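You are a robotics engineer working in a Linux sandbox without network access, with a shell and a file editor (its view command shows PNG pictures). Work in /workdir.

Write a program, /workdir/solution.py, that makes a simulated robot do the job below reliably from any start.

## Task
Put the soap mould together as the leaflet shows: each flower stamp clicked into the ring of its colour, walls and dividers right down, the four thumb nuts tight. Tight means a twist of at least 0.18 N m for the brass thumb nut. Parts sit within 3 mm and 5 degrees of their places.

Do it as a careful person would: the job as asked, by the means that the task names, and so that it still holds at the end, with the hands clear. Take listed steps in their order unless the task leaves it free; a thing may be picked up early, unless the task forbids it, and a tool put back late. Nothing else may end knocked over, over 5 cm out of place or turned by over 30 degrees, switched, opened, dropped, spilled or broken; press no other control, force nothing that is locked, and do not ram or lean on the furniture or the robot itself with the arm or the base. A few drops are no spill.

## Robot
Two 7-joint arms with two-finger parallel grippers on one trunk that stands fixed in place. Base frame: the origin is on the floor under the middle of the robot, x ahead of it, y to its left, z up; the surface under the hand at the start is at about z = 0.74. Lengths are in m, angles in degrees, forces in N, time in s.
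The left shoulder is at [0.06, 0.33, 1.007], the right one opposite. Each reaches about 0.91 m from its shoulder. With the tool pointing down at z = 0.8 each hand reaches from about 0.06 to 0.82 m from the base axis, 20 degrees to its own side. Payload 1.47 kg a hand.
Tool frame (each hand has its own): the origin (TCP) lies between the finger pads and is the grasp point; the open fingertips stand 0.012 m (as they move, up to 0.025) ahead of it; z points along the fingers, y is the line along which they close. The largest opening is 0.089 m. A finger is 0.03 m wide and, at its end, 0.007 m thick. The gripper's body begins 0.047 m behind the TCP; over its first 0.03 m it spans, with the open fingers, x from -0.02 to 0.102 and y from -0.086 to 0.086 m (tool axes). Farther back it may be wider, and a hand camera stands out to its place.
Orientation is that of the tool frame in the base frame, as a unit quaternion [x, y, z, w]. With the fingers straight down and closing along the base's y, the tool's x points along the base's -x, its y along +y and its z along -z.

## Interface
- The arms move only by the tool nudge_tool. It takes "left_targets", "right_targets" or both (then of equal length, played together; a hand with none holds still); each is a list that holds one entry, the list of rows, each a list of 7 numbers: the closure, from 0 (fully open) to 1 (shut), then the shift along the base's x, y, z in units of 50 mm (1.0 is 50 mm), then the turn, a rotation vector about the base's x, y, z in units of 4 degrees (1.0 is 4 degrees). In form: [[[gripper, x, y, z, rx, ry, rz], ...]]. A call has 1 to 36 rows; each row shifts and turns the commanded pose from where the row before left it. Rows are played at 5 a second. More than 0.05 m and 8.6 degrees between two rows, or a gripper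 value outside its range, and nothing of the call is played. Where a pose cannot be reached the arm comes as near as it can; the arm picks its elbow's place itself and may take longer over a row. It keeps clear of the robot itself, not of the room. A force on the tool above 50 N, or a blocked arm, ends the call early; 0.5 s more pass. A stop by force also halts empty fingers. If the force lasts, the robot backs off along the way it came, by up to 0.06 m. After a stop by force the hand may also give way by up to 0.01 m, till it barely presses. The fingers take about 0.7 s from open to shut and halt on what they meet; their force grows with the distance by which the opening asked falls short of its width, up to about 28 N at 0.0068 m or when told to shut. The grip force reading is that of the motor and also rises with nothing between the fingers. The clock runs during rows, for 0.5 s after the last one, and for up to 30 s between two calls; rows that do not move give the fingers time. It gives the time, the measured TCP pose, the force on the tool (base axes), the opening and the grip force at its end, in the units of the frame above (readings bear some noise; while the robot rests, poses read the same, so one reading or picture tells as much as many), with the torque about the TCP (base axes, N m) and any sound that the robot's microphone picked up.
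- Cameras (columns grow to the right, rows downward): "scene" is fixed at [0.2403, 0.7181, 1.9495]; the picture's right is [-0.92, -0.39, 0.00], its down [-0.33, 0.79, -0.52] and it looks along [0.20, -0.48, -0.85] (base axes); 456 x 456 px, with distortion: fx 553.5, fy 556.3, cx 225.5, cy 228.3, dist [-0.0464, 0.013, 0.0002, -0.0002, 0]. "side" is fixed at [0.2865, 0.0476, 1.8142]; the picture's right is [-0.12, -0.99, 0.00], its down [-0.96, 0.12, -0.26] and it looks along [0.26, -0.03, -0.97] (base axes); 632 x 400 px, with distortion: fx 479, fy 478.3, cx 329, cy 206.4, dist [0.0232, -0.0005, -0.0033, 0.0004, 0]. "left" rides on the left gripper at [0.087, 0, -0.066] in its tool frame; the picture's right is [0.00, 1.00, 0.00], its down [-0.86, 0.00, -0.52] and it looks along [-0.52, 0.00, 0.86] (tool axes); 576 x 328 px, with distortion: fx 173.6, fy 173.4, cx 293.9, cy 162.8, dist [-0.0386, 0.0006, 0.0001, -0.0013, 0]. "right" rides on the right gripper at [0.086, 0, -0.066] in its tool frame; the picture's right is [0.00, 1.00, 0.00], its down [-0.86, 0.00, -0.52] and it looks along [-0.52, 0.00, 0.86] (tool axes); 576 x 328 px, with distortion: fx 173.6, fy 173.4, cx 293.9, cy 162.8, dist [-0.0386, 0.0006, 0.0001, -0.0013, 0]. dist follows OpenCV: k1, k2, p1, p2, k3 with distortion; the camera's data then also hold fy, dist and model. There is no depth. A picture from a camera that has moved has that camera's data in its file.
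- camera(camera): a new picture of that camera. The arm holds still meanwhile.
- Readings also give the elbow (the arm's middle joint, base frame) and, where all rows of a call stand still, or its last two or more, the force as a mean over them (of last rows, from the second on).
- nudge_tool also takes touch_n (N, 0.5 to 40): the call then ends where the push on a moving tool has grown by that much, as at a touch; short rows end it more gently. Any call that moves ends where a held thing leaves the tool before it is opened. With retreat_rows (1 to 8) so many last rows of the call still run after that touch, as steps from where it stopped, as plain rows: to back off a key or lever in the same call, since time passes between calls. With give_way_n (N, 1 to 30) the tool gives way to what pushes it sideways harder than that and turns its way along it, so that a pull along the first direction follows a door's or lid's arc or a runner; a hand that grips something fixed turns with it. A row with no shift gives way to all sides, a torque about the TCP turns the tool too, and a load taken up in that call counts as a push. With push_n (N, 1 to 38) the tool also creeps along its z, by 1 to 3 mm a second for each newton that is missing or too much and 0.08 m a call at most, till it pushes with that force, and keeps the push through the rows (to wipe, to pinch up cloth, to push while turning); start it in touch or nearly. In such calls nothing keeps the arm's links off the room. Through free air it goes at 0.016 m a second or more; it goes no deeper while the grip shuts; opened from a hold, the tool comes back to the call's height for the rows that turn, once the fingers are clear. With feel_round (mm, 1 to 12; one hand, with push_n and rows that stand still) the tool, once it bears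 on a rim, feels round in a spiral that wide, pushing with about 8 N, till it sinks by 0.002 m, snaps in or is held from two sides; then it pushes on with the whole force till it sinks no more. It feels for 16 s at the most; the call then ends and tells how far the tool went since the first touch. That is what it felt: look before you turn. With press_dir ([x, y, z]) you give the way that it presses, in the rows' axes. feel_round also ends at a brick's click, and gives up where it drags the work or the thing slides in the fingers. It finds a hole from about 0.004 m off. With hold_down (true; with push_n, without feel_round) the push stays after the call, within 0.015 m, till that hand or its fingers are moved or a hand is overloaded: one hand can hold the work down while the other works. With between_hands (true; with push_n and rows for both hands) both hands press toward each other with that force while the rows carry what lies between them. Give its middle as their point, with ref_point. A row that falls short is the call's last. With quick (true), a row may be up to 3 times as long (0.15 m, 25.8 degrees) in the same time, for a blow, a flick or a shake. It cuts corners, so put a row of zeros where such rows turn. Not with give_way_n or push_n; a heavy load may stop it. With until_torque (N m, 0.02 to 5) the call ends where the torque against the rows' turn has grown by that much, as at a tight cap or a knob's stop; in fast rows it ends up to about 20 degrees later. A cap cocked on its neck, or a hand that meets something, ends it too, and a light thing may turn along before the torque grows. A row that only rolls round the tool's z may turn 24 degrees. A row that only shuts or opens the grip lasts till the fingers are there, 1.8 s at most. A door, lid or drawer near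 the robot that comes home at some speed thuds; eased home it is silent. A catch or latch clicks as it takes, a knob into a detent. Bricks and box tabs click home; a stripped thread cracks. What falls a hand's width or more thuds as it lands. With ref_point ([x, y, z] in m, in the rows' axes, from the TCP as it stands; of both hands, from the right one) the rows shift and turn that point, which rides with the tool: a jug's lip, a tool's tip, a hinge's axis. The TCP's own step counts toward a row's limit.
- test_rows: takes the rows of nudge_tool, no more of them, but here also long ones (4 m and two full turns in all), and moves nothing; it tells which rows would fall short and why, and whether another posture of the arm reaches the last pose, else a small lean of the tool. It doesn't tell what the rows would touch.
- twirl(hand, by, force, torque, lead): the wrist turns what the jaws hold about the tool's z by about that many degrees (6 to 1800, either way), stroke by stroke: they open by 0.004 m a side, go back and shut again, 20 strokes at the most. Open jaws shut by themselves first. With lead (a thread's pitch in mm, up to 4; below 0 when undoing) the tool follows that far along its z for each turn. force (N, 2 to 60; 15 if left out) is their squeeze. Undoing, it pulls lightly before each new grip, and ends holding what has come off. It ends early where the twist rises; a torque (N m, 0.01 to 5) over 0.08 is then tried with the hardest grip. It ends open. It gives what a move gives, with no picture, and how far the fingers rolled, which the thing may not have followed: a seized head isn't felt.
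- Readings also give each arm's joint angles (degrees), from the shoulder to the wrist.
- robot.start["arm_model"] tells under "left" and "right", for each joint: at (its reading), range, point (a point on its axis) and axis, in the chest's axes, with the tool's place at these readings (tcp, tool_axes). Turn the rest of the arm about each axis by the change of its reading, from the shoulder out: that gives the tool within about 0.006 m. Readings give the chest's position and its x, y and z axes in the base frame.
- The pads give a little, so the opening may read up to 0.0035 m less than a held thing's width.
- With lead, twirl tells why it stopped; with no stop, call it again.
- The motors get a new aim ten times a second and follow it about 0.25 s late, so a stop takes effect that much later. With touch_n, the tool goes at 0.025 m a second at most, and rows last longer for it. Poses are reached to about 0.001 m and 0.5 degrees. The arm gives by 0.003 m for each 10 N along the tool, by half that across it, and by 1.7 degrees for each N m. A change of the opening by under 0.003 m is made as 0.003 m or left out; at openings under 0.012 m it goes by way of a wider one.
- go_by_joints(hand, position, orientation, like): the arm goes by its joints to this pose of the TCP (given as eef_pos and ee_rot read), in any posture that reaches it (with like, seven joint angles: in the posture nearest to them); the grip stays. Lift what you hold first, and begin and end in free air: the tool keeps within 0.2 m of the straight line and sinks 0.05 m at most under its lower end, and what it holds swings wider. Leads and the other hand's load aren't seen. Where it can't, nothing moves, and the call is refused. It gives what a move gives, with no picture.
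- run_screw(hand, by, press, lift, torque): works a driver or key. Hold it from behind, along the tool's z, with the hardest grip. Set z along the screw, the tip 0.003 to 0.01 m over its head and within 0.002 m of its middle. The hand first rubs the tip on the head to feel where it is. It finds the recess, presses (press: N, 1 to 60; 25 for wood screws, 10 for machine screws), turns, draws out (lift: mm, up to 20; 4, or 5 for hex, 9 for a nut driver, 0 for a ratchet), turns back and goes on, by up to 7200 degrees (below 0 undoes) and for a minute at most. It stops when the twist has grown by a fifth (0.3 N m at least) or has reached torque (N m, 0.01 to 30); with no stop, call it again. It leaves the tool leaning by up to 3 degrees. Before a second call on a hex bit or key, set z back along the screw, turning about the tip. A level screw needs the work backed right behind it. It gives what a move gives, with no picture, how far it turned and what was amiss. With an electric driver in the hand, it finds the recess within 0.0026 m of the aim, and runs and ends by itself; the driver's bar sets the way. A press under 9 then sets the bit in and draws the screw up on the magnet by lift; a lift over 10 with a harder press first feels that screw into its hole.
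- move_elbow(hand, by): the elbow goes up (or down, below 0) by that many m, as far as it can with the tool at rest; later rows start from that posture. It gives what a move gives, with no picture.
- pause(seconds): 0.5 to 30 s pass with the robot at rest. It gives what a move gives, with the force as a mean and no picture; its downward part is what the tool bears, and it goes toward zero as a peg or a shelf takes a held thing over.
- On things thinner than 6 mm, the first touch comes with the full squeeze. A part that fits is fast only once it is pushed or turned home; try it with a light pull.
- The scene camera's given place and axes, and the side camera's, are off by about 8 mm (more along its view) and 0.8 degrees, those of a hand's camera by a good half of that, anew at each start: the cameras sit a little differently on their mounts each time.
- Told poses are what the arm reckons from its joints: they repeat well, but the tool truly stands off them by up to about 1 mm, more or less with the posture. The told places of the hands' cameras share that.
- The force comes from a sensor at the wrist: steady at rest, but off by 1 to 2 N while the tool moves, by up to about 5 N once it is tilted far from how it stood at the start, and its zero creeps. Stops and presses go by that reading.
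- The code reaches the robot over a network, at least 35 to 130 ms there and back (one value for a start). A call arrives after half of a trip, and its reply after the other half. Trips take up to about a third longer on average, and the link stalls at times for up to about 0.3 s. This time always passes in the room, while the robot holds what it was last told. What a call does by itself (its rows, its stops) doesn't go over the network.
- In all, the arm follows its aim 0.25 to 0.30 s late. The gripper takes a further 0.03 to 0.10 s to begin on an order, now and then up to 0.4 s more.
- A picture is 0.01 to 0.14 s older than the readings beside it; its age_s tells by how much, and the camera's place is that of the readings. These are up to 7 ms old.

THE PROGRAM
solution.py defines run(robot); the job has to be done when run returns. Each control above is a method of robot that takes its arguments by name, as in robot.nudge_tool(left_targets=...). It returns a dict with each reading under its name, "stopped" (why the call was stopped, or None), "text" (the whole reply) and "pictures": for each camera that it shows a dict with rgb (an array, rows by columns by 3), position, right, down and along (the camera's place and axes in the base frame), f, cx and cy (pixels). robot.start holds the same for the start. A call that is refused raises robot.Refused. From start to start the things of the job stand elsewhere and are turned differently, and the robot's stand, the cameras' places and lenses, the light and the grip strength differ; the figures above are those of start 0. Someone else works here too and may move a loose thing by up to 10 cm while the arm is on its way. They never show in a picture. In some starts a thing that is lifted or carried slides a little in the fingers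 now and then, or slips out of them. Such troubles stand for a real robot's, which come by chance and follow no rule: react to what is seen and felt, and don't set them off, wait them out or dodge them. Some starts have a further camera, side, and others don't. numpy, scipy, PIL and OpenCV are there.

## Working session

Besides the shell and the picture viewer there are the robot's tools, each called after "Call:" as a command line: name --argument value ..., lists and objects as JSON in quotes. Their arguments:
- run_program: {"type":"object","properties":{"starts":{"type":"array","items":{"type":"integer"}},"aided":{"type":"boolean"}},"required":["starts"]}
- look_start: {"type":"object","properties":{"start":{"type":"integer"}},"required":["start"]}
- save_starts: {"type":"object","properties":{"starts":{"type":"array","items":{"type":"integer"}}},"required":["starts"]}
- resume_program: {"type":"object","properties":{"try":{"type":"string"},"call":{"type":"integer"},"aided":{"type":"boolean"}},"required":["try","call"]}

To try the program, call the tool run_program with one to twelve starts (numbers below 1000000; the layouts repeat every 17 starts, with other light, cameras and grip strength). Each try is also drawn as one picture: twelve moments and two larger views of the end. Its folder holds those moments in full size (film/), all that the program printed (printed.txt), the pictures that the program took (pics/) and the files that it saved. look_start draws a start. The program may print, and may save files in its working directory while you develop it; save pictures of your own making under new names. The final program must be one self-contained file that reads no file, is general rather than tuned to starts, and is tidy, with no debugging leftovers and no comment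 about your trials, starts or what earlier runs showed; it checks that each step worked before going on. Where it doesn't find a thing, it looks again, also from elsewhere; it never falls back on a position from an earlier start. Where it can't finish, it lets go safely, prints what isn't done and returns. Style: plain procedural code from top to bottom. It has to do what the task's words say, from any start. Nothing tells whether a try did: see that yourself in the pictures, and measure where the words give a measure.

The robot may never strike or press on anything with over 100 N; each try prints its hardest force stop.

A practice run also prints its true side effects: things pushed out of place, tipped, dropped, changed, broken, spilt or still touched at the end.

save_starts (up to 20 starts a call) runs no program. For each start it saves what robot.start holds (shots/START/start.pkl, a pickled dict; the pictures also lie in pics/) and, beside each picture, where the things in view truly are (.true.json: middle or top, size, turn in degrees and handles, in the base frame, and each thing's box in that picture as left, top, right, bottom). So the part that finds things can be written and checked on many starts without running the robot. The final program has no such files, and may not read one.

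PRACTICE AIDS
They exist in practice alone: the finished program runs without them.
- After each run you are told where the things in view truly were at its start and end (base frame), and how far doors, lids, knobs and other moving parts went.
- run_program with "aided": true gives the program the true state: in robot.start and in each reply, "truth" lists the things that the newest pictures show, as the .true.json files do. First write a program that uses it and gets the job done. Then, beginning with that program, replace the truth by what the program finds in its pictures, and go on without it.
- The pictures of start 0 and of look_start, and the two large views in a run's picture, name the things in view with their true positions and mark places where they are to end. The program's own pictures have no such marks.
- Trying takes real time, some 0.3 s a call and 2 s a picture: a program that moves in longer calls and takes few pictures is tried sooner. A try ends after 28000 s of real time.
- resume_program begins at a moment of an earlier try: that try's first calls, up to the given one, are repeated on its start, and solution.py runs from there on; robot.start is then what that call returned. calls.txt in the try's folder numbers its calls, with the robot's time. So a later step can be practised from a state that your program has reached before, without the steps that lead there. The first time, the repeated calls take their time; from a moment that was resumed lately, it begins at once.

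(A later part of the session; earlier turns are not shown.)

```bash
cd /workdir && ls && ls src dev runs && cat dev/build.sh && cat src/00_head.py src/10_shapes.py
```

```text
__pycache__
dev
pics
runs
shots
solution.py
src
start0
dev:
build.sh
cam.py
colstat.py
core.py
geom.pkl
geom.py
h2.py
h_dev.py
kin.py
lib.py
mont.py
ortho.py
t1.py
t2.py
t3.py
t4.py
t5.py
t6.py
t_find.py
t_maps.py
t_plan.py
t_survey.py
v.png

runs:
002_start1
003_start0
004_start0
005_start0
006_start0
007_start12
008_start17
008_start18
008_start19
008_start20
008_start21
008_start22
008_start23
008_start24
008_start25
009_start11
010_start11
011_start11
012_start11
013_start11
014_start11
015_start11
016_start11
017_start26
017_start27
017_start30
017_start31
017_start32
017_start33

src:
00_head.py
10_shapes.py
20_edges.py
30_find.py
35_plan.py
40_motion.py
#!/bin/sh
cd /workdir; cat src/*.py "$@" > solution.py; python3 -m py_compile solution.py
"""Assembles the soap mould: stamps, side walls, end walls, dividers, clamp bars, thumb nuts.

Things are found by their colour in the hands' pictures and then measured by fitting their edges.
Poses are 4 x 4 matrices in the base frame; lengths are in m and angles in degrees.
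"""
from itertools import product

import cv2
import numpy as np
from numpy.linalg import inv, norm
from scipy.optimize import linear_sum_assignment
from scipy.spatial import cKDTree
from scipy.spatial.transform import Rotation

TABLE = 0.74
SHOULDER = {"left": np.array([0.06, 0.33, 1.007]), "right": np.array([0.06, -0.33, 1.007])}
SIDE = {"left": 1, "right": -1}
OTHER = {"left": "right", "right": "left"}
WIDEST = 0.089
WRIST_SPARE = -6
REACH, EASY_REACH = 0.645, 0.64  # from the shoulder to the wrist's middle: at the most, and for work
CLEAR_Z = 0.848  # above this, nothing on the table is in the way
TURN_X = 0.58  # up to here the hands can turn without nearing the leaflet

# The kit: heights, and places in the frame of the board's top.
BOARD, WALL, BAR, STAMP, NUT, STUD, RACK = 0.02, 0.045, 0.012, 0.0112, 0.0163, 0.066, 0.008
STUD_X, STUD_Y = 0.108, 0.0875
STUDS = [(x, y) for x in (-STUD_X, STUD_X) for y in (-STUD_Y, STUD_Y)]
RINGS = [(x, y) for x in (-0.055, 0, 0.055) for y in (-0.04, 0.04)]

# Colours as red and blue against green (logarithms), less the table's.
TINTS = {"table": (0, 0), "white": (0.15, 0.07), "yellow": (0.3, -0.4), "brown": (0.41, -0.13), "pale": (0.26, -0.1),
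         "blue": (-0.08, 0.27), "orange": (0.48, -0.5), "purple": (0.41, 0.52), "green": (-0.24, -0.29)}
CELL, MAP_CORNER = 0.002, (0.15, -0.8)

# For each kind: its length and width on the table's map, the heights at which its colour shows,
# its width between the fingers, where the tool takes it, and from how far above its place it is guided.
KINDS = {kind: dict(zip(("length", "width", "heights", "thick", "grip", "entry"), row)) for kind, row in {
    "board": (0.26, 0.21, [0.76], 0.062, (0, 0, 0.022), 0),
    "stamp": (0.034, 0.034, [0.743, 0.75], 0.034, (0, 0, 0.0265), 0.008),
    "side wall": (0.244, 0.016, [0.747, 0.783], 0.018, (0, 0, 0.047), STUD),
    "end wall": (0.166, 0.012, [0.745, 0.783], 0.012, (0, 0, 0.047), WALL),
    "long divider": (0.171, 0.005, [0.762, 0.79], 0.003, (0, 0, 0.05), WALL),
    "cross divider": (0.166, 0.005, [0.762, 0.79], 0.003, (-0.025, 0, 0.05), WALL),
    "bar": (0.205, 0.04, [0.75], 0.044, (0, 0.005, 0.026), STUD - WALL),
    "nut": (0.025, 0.025, [0.746, 0.754], 0.026, (0, 0, 0.029), STUD - WALL - BAR)}.items()}
ROUND, ONE_WAY, DIVIDERS = ("stamp", "nut"), ("side wall", "end wall", "bar"), ("long divider", "cross divider")
KIT = [("side wall", "white", 2), ("end wall", "blue", 2), ("bar", "pale", 2), ("cross divider", "yellow", 3),
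       ("stamp", "orange", 2), ("stamp", "purple", 2), ("stamp", "green", 2), ("nut", "yellow orange", 4)]

state = {}


class Trouble(Exception):
    """A step did not work."""


# ---------------------------------------------------------------- poses

def pose(x=0.0, y=0.0, z=0.0, yaw=0.0):
    c, s = np.cos(np.radians(yaw)), np.sin(np.radians(yaw))
    return np.array([[c, -s, 0, x], [s, c, 0, y], [0, 0, 1, z], [0, 0, 0, 1.0]])


def twist(v):
    """The pose of a shift and a rotation vector (radians)."""
    T = np.eye(4)
    T[:3, :3] = Rotation.from_rotvec(v[3:]).as_matrix()
    T[:3, 3] = v[:3]
    return T


def untwist(T):
    return np.r_[T[:3, 3], Rotation.from_matrix(T[:3, :3]).as_rotvec()]


def apply(T, points):
    return np.asarray(points) @ T[:3, :3].T + T[:3, 3]


def wrap(angle):
    return (angle + 180) % 360 - 180


def yaw_of(T):
    return np.degrees(np.arctan2(-T[0, 1], T[1, 1]))


def raised(T, by):
    return pose(z=by) @ T


def at_height(T, z):
    return raised(T, z - T[2, 3])


def tool_pose(x, y, z, yaw, lean=0.0):
    """The tool pointing down with its camera looking along yaw; lean tips the fingers that way."""
    return pose(x, y, z, yaw) @ twist([0, 0, 0, 0, np.pi - np.radians(lean), 0])


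# ---------------------------------------------------------------- the shapes of the parts
# An edge point is a row: place (3), direction (3), whether it is a printed line, the edge's number.

def line(a, b):
    a, b = np.array(a, float), np.array(b, float)
    length = norm(b - a)
    count = int(np.clip(length / 0.0033, 2, 60))
    margin = min(0.0015 / length, 0.35)
    along = np.linspace(margin, 1 - margin, count)[:, None]
    return np.c_[a + (b - a) * along, np.tile((b - a) / length, (count, 1)), np.zeros(count)]


def circle(x, y, z, radius, count, printed=False):
    t = np.arange(count) * 2 * np.pi / count
    return np.c_[x + radius * np.cos(t), y + radius * np.sin(t), z + 0 * t,
                 -np.sin(t), np.cos(t), 0 * t, printed + 0 * t]


def prism(corners, low, high, upright=False):
    place = (lambda p, h: (p[0], h, p[1])) if upright else (lambda p, h: (p[0], p[1], h))
    return [line(place(p, g), place(q, h)) for a, b in zip(corners, corners[1:] + corners[:1])
            for p, g, q, h in ((a, low, b, low), (a, high, b, high), (a, low, a, high))]


def notched(length, width, cuts):
    """A rectangle (half sizes) with cuts (place, half width, depth) in its upper side: corners, solid tiles."""
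    corners = [(-length, -width), (length, -width), (length, width)]
    for x, w, d in cuts[::-1]:
        corners += [(x + w, width), (x + w, width - d), (x - w, width - d), (x - w, width)]
    ends = [-length] + [v for x, w, d in cuts for v in (x - w, x + w)] + [length]
    tiles = [(a, -width, b, width) for a, b in zip(ends[::2], ends[1::2])]
    return corners + [(-length, width)], tiles + [(-length, -width, length, width - d) for _, _, d in cuts[:1]]


def shape(edges, boxes=(), posts=()):
    """Edges to look for; boxes (two corners) and posts (x, y, radius, height) that hide what is behind."""
    return {"edges": np.vstack([np.c_[e, np.full(len(e), i)] for i, e in enumerate(edges)]),
            "boxes": np.reshape(boxes, (-1, 6)), "posts": np.reshape(posts, (-1, 4))}


def wall_shape(length, width, cuts, holes=()):
    corners, tiles = notched(length, width, cuts)
    return shape(prism(corners, 0, WALL) + [circle(x, 0, WALL, 0.0045, 16) for x in holes],
                 [(a, b, 0, c, d, WALL) for a, b, c, d in tiles])


def divider_shape(length, notches, up):
    corners, tiles = notched(length, WALL / 2, [(x, 0.002, 0.023) for x in notches])
    return shape(prism([(x, WALL / 2 + up * z) for x, z in corners], -0.0015, 0.0015, upright=True),
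                 [(a, -0.0015, WALL / 2 + min(up * b, up * d), c, 0.0015, WALL / 2 + max(up * b, up * d))
                  for a, b, c, d in tiles])


def bar_shape():
    half = [(0.1025, -0.017), (0.1025, 0.017), (0.076, 0.017), (0.076, 0.027)]
    return shape(prism(half + [(-x, y) for x, y in half[::-1]], 0, BAR)
                 + [circle(x, 0, BAR, 0.0045, 16) for x in (-STUD_Y, STUD_Y)],
                 [(-0.1025, -0.017, 0, 0.1025, 0.017, BAR), (-0.076, 0, 0, 0.076, 0.027, BAR)])


def board_shape():
    sheet = notched(0.081, 0.079, [])[0]
    return shape(prism(notched(0.1297, 0.1047, [])[0], -0.02, -0.001)
                 + [line((*a, 0), (*b, 0)) for a, b in zip(sheet, sheet[1:] + sheet[:1])]
                 + [circle(x, y, 0, 0.0189, 32, printed=True) for x, y in RINGS],
                 [(-0.1297, -0.1047, -0.02, 0.1297, 0.1047, -0.001)], [(x, y, 0.004, STUD) for x, y in STUDS])


def make_shapes():
    return {
        "board": board_shape(),
        "side wall": wall_shape(0.122, 0.009, [(-0.087, 0.0065, 0.005), (-0.0275, 0.002, 0.005),
                                               (0.0275, 0.002, 0.005), (0.087, 0.0065, 0.005)], (-STUD_X, STUD_X)),
        "end wall": wall_shape(0.083, 0.006, [(0, 0.002, 0.005)]),
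        "long divider": divider_shape(0.0855, (-0.0275, 0.0275), 1),
        "cross divider": divider_shape(0.083, (0,), -1),
        "bar": bar_shape(),
        "stamp": shape([circle(0, 0, z, 0.017, 40) for z in (0, STAMP)], posts=[(0, 0, 0.017, STAMP)]),
        "nut": shape([circle(0, 0, NUT, 0.0125, 32), circle(0, 0, NUT, 0.0042, 16)], posts=[(0, 0, 0.0125, NUT)]),
        "rack": shape([line((0, 0, 0), (0.01, 0, 0))], [(-0.07, -0.078, 0, 0.07, 0.078, 0.018)]),
    }


def outline(body):
    return apply(body["pose"], state["shapes"][body["kind"]]["edges"][::3, :3])


def gap(points, bodies):
    """The least distance from the points to the bodies."""
    least = 1.0
    for body in bodies:
        form, p = state["shapes"][body["kind"]], apply(inv(body["pose"]), points)
        outside = np.maximum(np.maximum(form["boxes"][:, None, :3] - p, p - form["boxes"][:, None, 3:]), 0)
        least = min(least, norm(outside, axis=2).min(initial=1))
        for x, y, radius, height in form["posts"]:
            outside = np.maximum([np.hypot(p[:, 0] - x, p[:, 1] - y) - radius, np.maximum(-p[:, 2], p[:, 2] - height)], 0)
            least = min(least, norm(outside, axis=0).min())
    return least


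def others(body, near=None, within=0.3):
    """The other bodies round this one, or round the pose near."""
    near = body["pose"] if near is None else near
    return [b for b in state["bodies"] if b is not body and norm((b["pose"] - near)[:2, 3]) < within]


def fingertip(opening):
    """How far ahead of the tool's origin the fingers end."""
    return np.interp(opening, [0, 0.018, 0.034, 0.045, 0.06, 0.089], [0.025, 0.0255, 0.025, 0.0237, 0.021, 0.0125])


def gripper_points(opening):
    """Points on the fingers, on the gripper's body and on its camera, in the tool's frame."""
    fingers = [(x, side * (opening / 2 + out * (0.007 + 0.3 * up)), fingertip(opening) - up) for side in (-1, 1)
               for up in (0, 0.015, 0.03, 0.045) for out in (0, 1) for x in (-0.015, -0.005, 0.005, 0.015)]
    body = [(x, y, -0.047) for x in (-0.02, 0, 0.02) for y in np.linspace(-0.086, 0.086, 11)]
    return np.array(fingers + body + [(x, y, -0.047) for x in (0.05, 0.075, 0.102) for y in (-0.015, 0, 0.015)])
```

```bash
cd /workdir && cat src/20_edges.py src/30_find.py
```

```text
# ---------------------------------------------------------------- measuring by edges

def make_shot(hand, picture):
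    told = np.eye(4)
    told[:3, :3] = Rotation.from_matrix(np.array([picture[k] for k in ("right", "down", "along")]).T).as_matrix()
    told[:3, 3] = picture["position"]
    image = np.asarray(picture["rgb"], np.float32)
    smooth = cv2.GaussianBlur(image, (0, 0), 1)
    dark = ((smooth.max(2) < 80) & (np.ptp(smooth, axis=2) < 22)).astype(np.uint8)
    dark[:185] = 0
    regions = cv2.connectedComponents(cv2.morphologyEx(dark, cv2.MORPH_OPEN, np.ones((5, 5), np.uint8)))[1]
    gripper = np.isin(regions, regions[275:]) & (regions > 0)
    gripper[296:] = True
    gripper = cv2.dilate(gripper.astype(np.uint8), np.ones((9, 9), np.uint8))
    return {"hand": hand, "image": image, "clear": gripper == 0, "told": told, "dist": picture["dist"],
            "f": np.array([picture["f"], picture["fy"]]), "c": np.array([picture["cx"], picture["cy"]])}


def eye(shot):
    return shot["told"] @ state["mount"][shot["hand"]]


def pixels(shot, points):
    """Where points, given in the camera's frame, lie in the picture."""
    x, y = (points[:, :2] / np.maximum(points[:, 2:], 1e-4)).T
    k1, k2, p1, p2, k3 = shot["dist"]
    r = np.minimum(x * x + y * y, 6)
    gain = 1 + r * (k1 + r * (k2 + r * k3))
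    return np.c_[x * gain + 2 * p1 * x * y + p2 * (r + 2 * x * x),
                 y * gain + 2 * p2 * x * y + p1 * (r + 2 * y * y)] * shot["f"] + shot["c"]


def project(shot, points):
    return pixels(shot, apply(inv(eye(shot)), points))


def hidden(points, origin, bodies):
    """Which of the points the bodies hide from origin."""
    out = np.zeros(len(points), bool)
    for body in bodies:
        form, back = state["shapes"][body["kind"]], inv(body["pose"])
        a = apply(back, origin)
        d = apply(back, points) - a
        d[np.abs(d) < 1e-9] = 1e-9
        t0, t1 = (form["boxes"][:, None, :3] + 1e-4 - a) / d, (form["boxes"][:, None, 3:] - 1e-4 - a) / d
        low, high = np.minimum(t0, t1).max(2), np.maximum(t0, t1).min(2)
        out |= ((low < high) & (low < 1) & (high > 0)).any(0)
        for x, y, radius, height in form["posts"]:
            e = a[:2] - (x, y)
            square, dot = (d[:, :2] ** 2).sum(1), d[:, :2] @ e
            root = np.sqrt(np.maximum(dot ** 2 - square * (e @ e - (radius - 1e-4) ** 2), 0))
            t0, t1 = (1e-4 - a[2]) / d[:, 2], (height - 1e-4 - a[2]) / d[:, 2]
            low = np.maximum((-dot - root) / square, np.minimum(t0, t1))
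            high = np.minimum((-dot + root) / square, np.maximum(t0, t1))
            out |= (low < high) & (low < 1) & (high > 0)
    return out


def in_picture(shot, uv):
    inside = (uv > 3).all(1) & (uv < np.array(shot["clear"].shape[::-1]) - 4).all(1)
    inside[inside] = shot["clear"][tuple(np.rint(uv[inside]).astype(int).T[::-1])]
    return inside


def visible_edges(shot, body):
    """The body's edge points that show and have no edge close beside them, with their pixels and normals."""
    form, camera = state["shapes"][body["kind"]], eye(shot)
    origin = apply(inv(body["pose"]), camera[:3, 3])
    edges = [form["edges"]]
    for x, y, radius, height in form["posts"]:
        toward = np.arctan2(origin[1] - y, origin[0] - x)
        spread = np.arccos(radius / max(radius, np.hypot(origin[0] - x, origin[1] - y)))
        for angle in (toward - spread, toward + spread):
            foot = (x + radius * np.cos(angle), y + radius * np.sin(angle))
            rim = line((*foot, 0), (*foot, height))
            edges.append(np.c_[rim, np.full(len(rim), -len(edges))])
    edges = np.vstack(edges)
    T = inv(camera) @ body["pose"]
    points = apply(T, edges[:, :3])
    uv = pixels(shot, points)
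    along = pixels(shot, points + 1e-4 * edges[:, 3:6] @ T[:3, :3].T) - uv
    length = norm(along, axis=1) + 1e-9
    normal = np.c_[-along[:, 1], along[:, 0]] / length[:, None]
    i = np.flatnonzero(in_picture(shot, uv) & (points[:, 2] > 0.02) & (length * points[:, 2] > 2e-5 * shot["f"][0]))
    i = i[~hidden(apply(body["pose"], edges[i, :3]), camera[:3, 3], others(body, within=0.25) + [body])]
    if len(i) > 1:
        a, b = i[cKDTree(uv[i]).query_pairs(7, output_type="ndarray").T]
        apart = np.abs(((uv[b] - uv[a]) * normal[a]).sum(1))
        close = (edges[a, 7] != edges[b, 7]) & (np.abs((normal[a] * normal[b]).sum(1)) > 0.9) & (0.3 < apart) & (apart < 3)
        i = np.setdiff1d(i, np.r_[a[close], b[close]])
    return edges[i], uv[i], normal[i]


def seek_edges(shot, edges, uv, normal, reach):
    """How far along its normal the picture's edge lies from each point (px), and how strong it is."""
    steps = np.arange(-reach - 2.5, reach + 2.6, 0.5)
    profile = 0
    for aside in (-0.8, 0, 0.8):
        q = ((uv + aside * normal[:, ::-1] * (1, -1))[:, None] + steps[:, None] * normal[:, None]).astype(np.float32)
        profile = profile + cv2.remap(shot["image"], q[..., 0], q[..., 1], cv2.INTER_CUBIC,
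                                      borderMode=cv2.BORDER_REPLICATE) / 3
    top = profile.max((1, 2), keepdims=True) + 1
    p = (np.maximum(profile, 0) / top) ** 2.1 * top / 1.45  # blur is symmetric only in linear light
    step = norm(p[:, 6:-2] + p[:, 5:-3] - p[:, 3:-5] - p[:, 2:-6], axis=2) / 3
    dip = np.maximum((p[:, 8:] + p[:, :-8] - p[:, 3:-5] - p[:, 5:-3]).sum(2), 0) / 5
    strength, steps = np.where(edges[:, 6:7] > 0, dip, step), steps[5:-5]
    middle = strength[:, 1:-1]
    score = middle * ((middle >= strength[:, :-2]) & (middle > strength[:, 2:])) * np.exp(-(steps / reach) ** 2)
    rows, best = np.arange(len(uv)), score.argmax(1)
    a, b, c = (strength[rows, best + k] for k in range(3))
    return steps[best] + 0.25 * (a - c) / np.minimum(a - 2 * b + c, -1e-6), np.where(score[rows, best] > 0, b, 0)


def agreement(shots, body):
    """The share of the body's visible edge points that the pictures confirm, and the number of these points."""
    good = total = 0
    for shot in shots:
        edges, uv, normal = visible_edges(shot, body)
        if len(uv):
            offset, strength = seek_edges(shot, edges, uv, normal, 2)
            good, total = good + ((np.abs(offset) < 0.8) & (strength > 5)).sum(), total + len(uv)
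    return good / max(total, 1), total


def fit(shots, groups, reaches, mounts=()):
    """Moves the groups till their edges match the pictures.

    A group is (bodies that move as one, how far off they may be: mm and degrees about the first one's axes).
    The cameras' mounts of the hands in mounts are fitted along with them.
    """
    spread = np.ravel([s for _, s in groups] + [(5, 5, 5, 0.6, 0.6, 0.6)] * len(mounts))
    spread = spread * np.tile([1e-3] * 3 + [np.pi / 180] * 3, len(spread) // 6)
    moved = np.zeros(len(spread))
    for reach in reaches:
        found = []
        for shot in shots:
            for g, (bodies, _) in enumerate(groups):
                for body in bodies:
                    edges, uv, normal = visible_edges(shot, body)
                    if len(uv):
                        offset, strength = seek_edges(shot, edges, uv, normal, reach)
                        k = strength > 5
                        found.append((shot, g, apply(inv(bodies[0]["pose"]) @ body["pose"], edges[k, :3]),
                                      (uv + normal * offset[:, None])[k], normal[k],
                                      np.hypot(0.15, 3 / strength[k]) * max(1, reach / 2)))
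        for _ in range(4):
            matrix, pull = np.diag(spread ** -2), -moved / spread ** 2
            for shot, g, local, seen, normal, sigma in found:
                T = inv(eye(shot)) @ groups[g][0][0]["pose"]
                points = apply(T, local)
                uv = pixels(shot, points)
                error = ((seen - uv) * normal).sum(1)
                slope = np.stack([((pixels(shot, points + d) - uv) * normal).sum(1) / 1e-5 for d in np.eye(3) * 1e-5], 1)
                J, columns = np.c_[slope @ T[:3, :3], np.cross(local, slope @ T[:3, :3])], 6 * g + np.arange(6)
                if shot["hand"] in mounts:
                    J = np.c_[J, -slope, -np.cross(points, slope)]
                    columns = np.r_[columns, 6 * (len(groups) + mounts.index(shot["hand"])) + np.arange(6)]
                weight = 1 / (3 * sigma ** 2 + 1.33 * error ** 2)
                matrix[np.ix_(columns, columns)] += J.T @ (J * weight[:, None])
                pull[columns] += J.T @ (weight * error)
            change = np.linalg.solve(matrix, pull)
            moved += change
            for g, (bodies, _) in enumerate(groups):
                motion = bodies[0]["pose"] @ twist(change[6 * g:6 * g + 6]) @ inv(bodies[0]["pose"])
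                for body in bodies:
                    body["pose"] = motion @ body["pose"]
            for m, hand in enumerate(mounts, len(groups)):
                state["mount"][hand] = state["mount"][hand] @ twist(change[6 * m:6 * m + 6])


# ---------------------------------------------------------------- finding things by colour

def tint(rgb):
    """Red and blue against green, in logarithms."""
    level = np.log(rgb + 4)
    return level[..., ::2] - level[..., 1:2]


def learn_table_tint(hand, shots):
    """The table's colour is what this camera's colours are judged against."""
    x, y = np.mgrid[0.4:0.8:0.005, -0.5:0.5:0.005].reshape(2, -1)
    samples = []
    for shot in shots:
        uv = project(shot, np.c_[x, y, TABLE + 0 * x])
        column, row = np.rint(uv[in_picture(shot, uv)]).astype(int).T
        samples.append(tint(shot["image"][row, column]))
    samples = np.vstack(samples)
    counts, reds, blues = np.histogram2d(*samples.T, bins=60, range=[(-0.6, 0.6)] * 2)
    i, j = np.unravel_index(cv2.GaussianBlur(counts, (0, 0), 1).argmax(), counts.shape)
    state["table tint"][hand] = np.median(samples[norm(samples - (reds[i] + 0.01, blues[j] + 0.01), axis=1) < 0.06], 0)


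def colour_map(shot, colour):
    if "colours" not in shot:
        tints = tint(cv2.GaussianBlur(shot["image"], (0, 0), 0.6)) - state["table tint"][shot["hand"]]
        distance = np.stack([norm(tints - centre, axis=2) for centre in TINTS.values()])
        shot["colours"] = np.where(distance.min(0) < 0.25, distance.argmin(0), -1)
    return np.isin(shot["colours"], [list(TINTS).index(name) for name in colour.split()]).astype(np.float32)


def footprints(shots, colour, heights):
    """A map of the table: how surely something of that colour stands at each cell and spans these heights."""
    x, y = np.meshgrid(MAP_CORNER[0] + 5 * CELL * (np.arange(90) + 0.4), MAP_CORNER[1] + 5 * CELL * (np.arange(160) + 0.4))
    total, weights = 0, 1e-3
    for shot in shots:
        inside = weight = 1
        for z in heights:
            points = apply(inv(eye(shot)), np.c_[x.ravel(), y.ravel(), np.full(x.size, z)])
            uv, distance = (cv2.resize(v.reshape(*x.shape, -1).astype(np.float32), None, fx=5, fy=5)
                            for v in (pixels(shot, points), norm(points, axis=1)))
            inside = inside * cv2.remap(colour_map(shot, colour), uv, None, cv2.INTER_LINEAR)
            weight = weight * cv2.remap(shot["clear"].astype(np.float32), uv, None, cv2.INTER_LINEAR)
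        weight = weight * (0.3 / np.maximum(distance, 0.2)) ** 4
        total, weights = total + weight * inside, weights + weight
    return np.float32(total / (weights + 0.02))


def candidates(shots, kind, colour, count):
    """The best places for a thing of this kind, as (score, x, y, yaw)."""
    length, width = KINDS[kind]["length"], KINDS[kind]["width"]
    evidence = footprints(shots, colour, KINDS[kind]["heights"])
    size = int(np.hypot(length, width) / 2 / CELL) + 8
    x, y = np.meshgrid(*[np.arange(-size, size + 1) * CELL] * 2)
    best, best_yaw = np.full(evidence.shape, -1.0), np.zeros(evidence.shape)
    for yaw in range(0, 180, 3) if length > width else [0]:
        u, v = np.abs(apply(pose(yaw=-yaw), np.dstack([x, y, 0 * x])).transpose(2, 0, 1)[:2])
        outside = np.maximum(u - length / 2, v - width / 2) if length > width else np.hypot(u, v) - length / 2
        if kind == "board":
            outside = np.maximum(outside, 0.08 - np.maximum(u, v))
        inner, band = outside < 0, (0.004 < outside) & (outside < 0.012)
        score = cv2.filter2D(evidence, -1, np.float32(inner / inner.sum() - band / band.sum()))
        best_yaw[score > best] = yaw
        best = np.maximum(best, score)
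    found = []
    cells = np.dstack(np.meshgrid(np.arange(best.shape[1]), np.arange(best.shape[0]), [0]))
    cells = cells * CELL + (*MAP_CORNER, 0)
    while len(found) < count and best.max() > 0.2:
        k = np.unravel_index(best.argmax(), best.shape)
        found.append((best[k], *cells[k][:2], best_yaw[k]))
        u, v, _ = np.abs(apply(inv(pose(*cells[k], best_yaw[k])), cells)).transpose(2, 0, 1)
        best[(u < length * 0.7) & (v < width / 2 + 0.016)] = -1
    return found


def measure(shots, body, reaches=(5, 3, 2)):
    """Fits a thing that lies loose, whichever way round it is; tells how well the pictures agree."""
    kind, results = body["kind"], []
    middle = pose(y=KINDS[kind]["grip"][1])
    for start in [body["pose"]] + [body["pose"] @ middle @ pose(yaw=180) @ inv(middle)] * (kind in ONE_WAY):
        body["pose"] = start
        fit(shots, [([body], (5, 5, 0.3, 0.01, 0.01, 0.01 if kind in ROUND else 3))], reaches)
        results.append((*agreement(shots, body), body["pose"]))
    share, count, body["pose"] = max(results, key=lambda result: result[0])
    return share if count >= 20 else 0


def nearest(shots, T, count=4):
    """The pictures that show the place T best."""
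    shots = [s for s in shots if in_picture(s, project(s, T[None, :3, 3]))[0]]
    return sorted(shots, key=lambda s: norm((s["told"] - T)[:3, 3]))[:count]


def find(shots, kind, colour, count):
    """Adds up to count things of this kind and colour, not known so far, to the bodies."""
    found = []
    for _, x, y, yaw in candidates(shots, kind, colour, count + 12):
        z = TABLE + (BOARD if kind == "board" else RACK if kind in DIVIDERS else 0)
        body = {"kind": kind, "colour": colour, "pose": pose(x, y, z, yaw) @ pose(y=-KINDS[kind]["grip"][1])}
        known = [b for b in state["bodies"] if kind not in DIVIDERS or b["kind"] != "rack"]
        if len(found) < count and gap([(x, y, z + 0.005)], known) > 0.004:
            if measure(nearest(shots, body["pose"]), body) > 0.62:
                found.append(body)
                state["bodies"].append(body)
    return found


def tell_dividers_apart(shots, dividers):
    """Names the one that looks most like it the long divider, and puts the rack under the three."""
    gains = []
    for body in dividers:
        trial = dict(body, kind="long divider")
        state["bodies"] = [b for b in state["bodies"] if b is not body]
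        gains.append(measure(nearest(shots, body["pose"], 6), trial) - measure(nearest(shots, body["pose"], 6), body))
        state["bodies"].append(body)
    dividers[int(np.argmax(gains))]["kind"] = "long divider"
    x, y = np.mean([b["pose"][:2, 3] for b in dividers], 0)
    state["bodies"].append({"kind": "rack", "pose": pose(x, y, TABLE, yaw_of(dividers[0]["pose"]))})
    return gains


def ring_colours(shots):
    """The colour of each of the board's rings, from how its line differs from the sheet beside it."""
    differences = []
    for x, y in RINGS:
        samples = []
        for shot in shots:
            points = [apply(state["board"]["pose"], circle(x, y, 0, r, 48)[:, :3]) for r in (0.0189, 0.0235)]
            on, beside = (project(shot, p) for p in points)
            good = in_picture(shot, on) & in_picture(shot, beside) & ~hidden(points[0], eye(shot)[:3, 3], state["bodies"])
            on, beside = (tint(shot["image"][tuple(np.rint(uv[good]).astype(int).T[::-1])]) for uv in (on, beside))
            samples.append(on - beside)
        differences.append(np.median(np.vstack(samples), 0))
    names = [colour for kind, colour, count in KIT if kind == "stamp" for _ in range(count)]
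    directions = np.array([TINTS[name] for name in names]) - TINTS["white"]
    likeness = np.array(differences) @ (directions.T / norm(directions, axis=1))
    return [names[i] for i in linear_sum_assignment(likeness, maximize=True)[1]]


def on_table(points):
    column, row = np.rint((points[:, :2] - MAP_CORNER) / CELL).astype(int).T
    rows, columns = state["table"].shape
    return state["table"][np.clip(row, 0, rows - 1), np.clip(column, 0, columns - 1)].all()


def map_table(shots):
    """Notes where the table is bare or bears one of the kit's parts."""
    table = (footprints(shots, "table", [TABLE]) > 0.4).astype(np.uint8)
    for body in state["bodies"]:
        if body["kind"] not in DIVIDERS + ("rack",):
            cells = np.rint((outline(body)[:, :2] - MAP_CORNER) / CELL).astype(np.int32)
            cv2.fillConvexPoly(table, cv2.convexHull(cells), 1)
    state["table"] = cv2.morphologyEx(table, cv2.MORPH_CLOSE, np.ones((25, 25), np.uint8)) > 0
```

```bash
cd /workdir && cat src/35_plan.py src/40_motion.py
```

```text
# ---------------------------------------------------------------- planning

def bearing(hand, T):
    """The direction from the shoulder to the wrist with the tool at T."""
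    x, y, _ = apply(T, [0, 0, -0.247]) - SHOULDER[hand]
    return np.degrees(np.arctan2(y, x))


def stretch(hand, T):
    """How far from the shoulder the wrist's middle is with the tool at T."""
    out = apply(T, [0, 0, -0.247]) - SHOULDER[hand]
    along = out @ T[:3, 2]
    return np.hypot(along, norm(out - along * T[:3, 2]) - 0.076)


def drawn_in(hand, T):
    """T, shifted toward the shoulder as far as the arm's reach demands."""
    inward = (SHOULDER[hand] - T[:3, 3])[:2]
    while stretch(hand, T) > REACH:
        T = pose(*(0.002 * inward / norm(inward))) @ T
    return T


def strain(hand, T):
    """How awkward it is for this arm to work at T; infinite where it can't."""
    spare = abs(wrap(yaw_of(T) - bearing(hand, T)))
    if stretch(hand, T) > EASY_REACH or spare < 12 or T[1, 3] * SIDE[hand] < -0.2:
        return np.inf
    return max(0, 50 - spare) / 25 + max(0, stretch(hand, T) - 0.55) * 10


def grips(part, any_grip):
    """Ways to take the part, as (cost, the tool's pose in its frame, opening); the best ones first.

    Without any_grip, only those with which it can be put in its place.
    """
    kind, thick = part["kind"], KINDS[part["kind"]]["thick"]
    x, y, z = KINDS[kind]["grip"]
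    if kind == "board":
        return [(0, tool_pose(a, b, z, yaw), thick + 0.016) for a in (-0.0275, 0.0275) for b in (-0.04, 0.04) for yaw in (90, 270)]
    shifts = [0] if kind in ROUND + DIVIDERS else [0, -0.02, 0.02] + [-0.055, 0.055] * any_grip
    leans = [0] + [-10, 10, -20, 20, -30, 30, -40, 40] * any_grip
    rolls = [0] + [-2, 2, -4, 4, -6, 6] * (kind in DIVIDERS or any_grip and kind in ONE_WAY)
    found = []
    for yaw in range(0, 360, 15 if kind in ROUND else 180):
        for shift, lean, roll, margin in product(shifts, leans, rolls, (0.024, 0.012)):
            T = pose(y=y) @ pose(yaw=yaw) @ tool_pose(x + shift, 0, z, 0, lean) @ twist([0, 0, 0, np.radians(roll), 0, 0])
            lowest = min(apply(T, gripper_points(o))[:, 2].min() for o in (thick, thick + margin))
            cost = abs(shift) * 100 + abs(lean) / 5 + abs(roll) + (margin < 0.02)
            found.append((cost, raised(T, max(0, 0.0015 - lowest)), thick + margin))
    return sorted(found, key=lambda grip: grip[0])


def grasps(part, any_grip):
    """The ways in which an arm can take the part where it lies, as (cost, hand, grip, opening)."""
    found = []
    for cost, grip, opening in grips(part, any_grip):
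        T = part["pose"] @ grip
        strains = {hand: strain(hand, T) for hand in SIDE}
        if min(strains.values()) < np.inf and (len(found) < 40 or not any_grip):
            points = apply(T, gripper_points(opening))
            room = min(gap(points, others(part)), gap(points[-42:], [part]) if part["kind"] != "board" else 1)
            if room > 0.0015:
                found += [(cost + s + max(0, 0.01 - room) * 400, hand, grip, opening) for hand, s in strains.items() if s < np.inf]
    return sorted(found, key=lambda grasp: grasp[0])


def plan_fitting(part, places):
    """The best way to take the part and put it in one of the places: (hand, grip, opening, place), or None."""
    kind, plans = part["kind"], []
    turns = {"stamp": (0, 180), "nut": range(0, 360, 45)}.get(kind, (0, 180) if kind in DIVIDERS else (0,))
    for cost, hand, grip, opening in grasps(part, False):
        for place, turn in product(places, turns):
            place = place @ pose(yaw=turn - (yaw_of(grip) if kind in ROUND else 0))
            T = state["board"]["pose"] @ place @ (untilted(grip) if kind in DIVIDERS else grip)
            total = cost + strain(hand, raised(T, KINDS[kind]["entry"])) + 0.3 * (hand != state["busy"])
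            plans.append((total + abs(wrap(yaw_of(T) - yaw_of(part["pose"] @ grip))) / 300, hand, grip, opening, place))
    best = min(plans, key=lambda plan: plan[0], default=[np.inf])
    return best[1:] if best[0] < np.inf else None


def untilted(T):
    return tool_pose(*T[:3, 3], yaw_of(T))


def free_places(part, keep_off=()):
    """Poses on the table, the nearest first, where the part would have room round it."""
    cells = np.mgrid[0.3:0.7:0.02, -0.5:0.5:0.02].reshape(2, -1).T
    for x, y in cells[np.argsort(norm(cells - part["pose"][:2, 3], axis=1))]:
        for turn in (0,) if part["kind"] in ROUND else (0, -30, 30, -60, 60, 90):
            T = pose(x, y, TABLE, yaw_of(part["pose"]) + turn)
            points = outline(dict(part, pose=T))
            if (all(on_table(points + d) for d in ((-0.015, 0, 0), (0, 0.015, 0), (0, -0.015, 0), (0.015, 0, 0)))
                    and gap(points, others(part, T) + list(keep_off)) > 0.028):
                yield T


def plan_shift(part, places=None, keep_off=()):
    """A way to put the part down on a free spot, from which it can be fitted if places are given.

    It is (hand, grip, opening, spot), or None.
    """
    ways, here = grasps(part, True), part["pose"]
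    for spot in free_places(part, keep_off):
        usable = [way for way in ways if strain(way[1], spot @ way[2]) < 1.5]
        if usable:
            part["pose"] = spot
            good = places is None or plan_fitting(part, places)
            part["pose"] = here
            if good:
                return (*usable[0][1:], spot)


def places_of(kind):
    """Where parts of this kind belong, in the board's frame."""
    both_ends = {"side wall": pose(y=-STUD_Y), "end wall": pose(0.087, yaw=90),
                 "cross divider": pose(0.0275, yaw=90), "bar": pose(STUD_X, 0, WALL, 90)}
    if kind in both_ends:
        return [both_ends[kind], pose(yaw=180) @ both_ends[kind]]
    return {"stamp": [pose(x, y) for x, y in RINGS], "long divider": [pose()],
            "nut": [pose(x, y, WALL + BAR) for x, y in STUDS]}[kind]


def plan_board():
    """Where the board should stand for every place on it to be in reach, and the parts in its way there."""
    board, options = state["board"], []
    loose = [b for b in state["bodies"] if b is not board and "place" not in b]
    points = [apply(inv(board["pose"]), outline(b))[:, :2] for b in loose]
    kinds = {b["kind"] for b in loose} - {"rack"}
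    nearer = {kind: "left" if np.mean([b["pose"][1, 3] for b in loose if b["kind"] == kind]) > 0 else "right" for kind in kinds}
    for dx, dy in np.mgrid[-20:1, -16:17].reshape(2, -1).T / 100:
        T, cost = pose(dx, dy) @ board["pose"], 5 * np.hypot(dx, dy) + bool(dx or dy)
        for kind in kinds:
            x, y, z = KINDS[kind]["grip"]
            for place in places_of(kind):
                G = T @ place @ tool_pose(0, y, z + KINDS[kind]["entry"], 0)
                able = [hand for hand in SIDE if stretch(hand, G) < EASY_REACH - 0.004 - abs(x)]
                cost += np.inf if not able or kind in DIVIDERS and nearer[kind] not in able else \
                    (nearer[kind] not in able) * (0.3 if kind == "nut" else 1)
        if cost < np.inf and (not (dx or dy) or on_table(apply(T, [(x, y, 0) for x in (-0.095, 0.095) for y in (-0.07, 0.07)]))):
            way = np.linspace(0.1, 1, 10)[:, None, None] * (inv(board["pose"]) @ T)[:2, 3]
            room = [(np.abs(p - way) - (0.13, 0.105)).max(2).min() for p in points]
            now = [(np.abs(p) - (0.13, 0.105)).max(1).min() for p in points]
            met = [b for b, r, n in zip(loose, room, now) if r < min(0.012, n - 0.002)]
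            if not any(b["kind"] in DIVIDERS + ("rack",) for b in met):
                options.append((cost + sum(1 if b["kind"] in ROUND else 2 for b in met), T, met))
    if not options:
        raise Trouble("there is no spot for the board that brings all its places into reach")
    return min(options, key=lambda option: option[0])[1:]


# ---------------------------------------------------------------- moving the arms

def call(name, **arguments):
    reply = getattr(state["robot"], name)(**arguments)
    if "left_eef_pos" in reply:
        state["reading"] = reply
    return reply


def read(hand, name):
    return np.array(state["reading"][f"{hand}_{name}"], float)


def tool(hand):
    T = np.eye(4)
    T[:3, :3] = Rotation.from_quat(read(hand, "ee_rot")).as_matrix()
    T[:3, 3] = read(hand, "eef_pos")
    return T


def route(hand, start, goal, step):
    """Poses from start to goal; the wrist turns the way that keeps its last joint off its ends."""
    wound = 180 + SIDE[hand] * read(hand, "joint angles")[6]
    first = bearing(hand, start) + wound
    first += wrap(yaw_of(start) - first)
    last = first + wrap(yaw_of(goal) - first)
    if not -WRIST_SPARE < last - bearing(hand, goal) < 360 + WRIST_SPARE:
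        last = bearing(hand, goal) + (last - bearing(hand, goal)) % 360
    leans = [untwist(inv(tool_pose(*T[:3, 3], yaw_of(T))) @ T) for T in (start, goal)]
    shift = goal[:3, 3] - start[:3, 3]
    turn = np.hypot(last - first, np.degrees(norm(leans[1] - leans[0])))
    count = int(max(1, np.ceil(norm(shift) / step), np.ceil(turn / 8)))
    return [tool_pose(*(start[:3, 3] + k * shift), first + k * (last - first))
            @ twist(leans[0] + k * (leans[1] - leans[0])) for k in np.arange(1, count + 1) / count]


def play(hand, poses, **options):
    """Sends the tool through these poses; a stop ends the run."""
    for i in range(0, len(poses), 36):
        rows = []
        for T in poses[i:i + 36]:
            aim = state["aim"][hand]
            turn = Rotation.from_matrix(T[:3, :3] @ aim[:3, :3].T).as_rotvec(degrees=True)
            rows.append([float(v) for v in (state["closure"][hand], *(T - aim)[:3, 3] / 0.05, *turn / 4)])
            state["aim"][hand] = T
        reply = call("nudge_tool", **{f"{hand}_targets": [rows]}, **options)
        if reply["stopped"] or "out of reach" in reply["text"] or "push_n" in options:
            state["aim"][hand] = tool(hand)
            break
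    return reply


def move(hand, goal, step=0.04):
    """A move through free air."""
    reply = play(hand, route(hand, state["aim"][hand], goal, step) + [goal])
    if reply["stopped"] or norm((tool(hand) - goal)[:3, 3]) > 0.005:
        raise Trouble(f"the {hand} arm did not get to its place ({reply['stopped']})")


def set_posture(hand, goal):
    """Goes to goal by the joints, with the elbow up."""
    wound = (yaw_of(goal) - bearing(hand, goal)) % 360
    like = [-SIDE[hand] * bearing(hand, goal), 0, 0, 110, 0, 70, SIDE[hand] * (wound - 180)]
    call("go_by_joints", hand=hand, position=goal[:3, 3].tolist(), like=[float(q) for q in like],
         orientation=Rotation.from_matrix(goal[:3, :3]).as_quat().tolist())
    state["aim"][hand] = tool(hand)


def settle(hand, goal):
    """Corrects the aim till the tool reads goal; a small hop gets each correction past the arm's dead band."""
    for _ in range(4):
        miss = untwist(inv(tool(hand)) @ goal)
        if norm(miss[:2]) < 0.00022 and abs(miss[2]) < 0.0005 and np.degrees(norm(miss[3:])) < 0.15:
            break
        aim = state["aim"][hand] @ twist(miss)
        play(hand, [raised(aim, 0.003), aim, aim])


def set_opening(hand, width):
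    state["closure"][hand] = float(np.clip(1 - width / WIDEST, 0, 1))
    return play(hand, [state["aim"][hand]] * 2)


def look(hand):
    return make_shot(hand, call("camera", camera=hand)["pictures"][hand])
```

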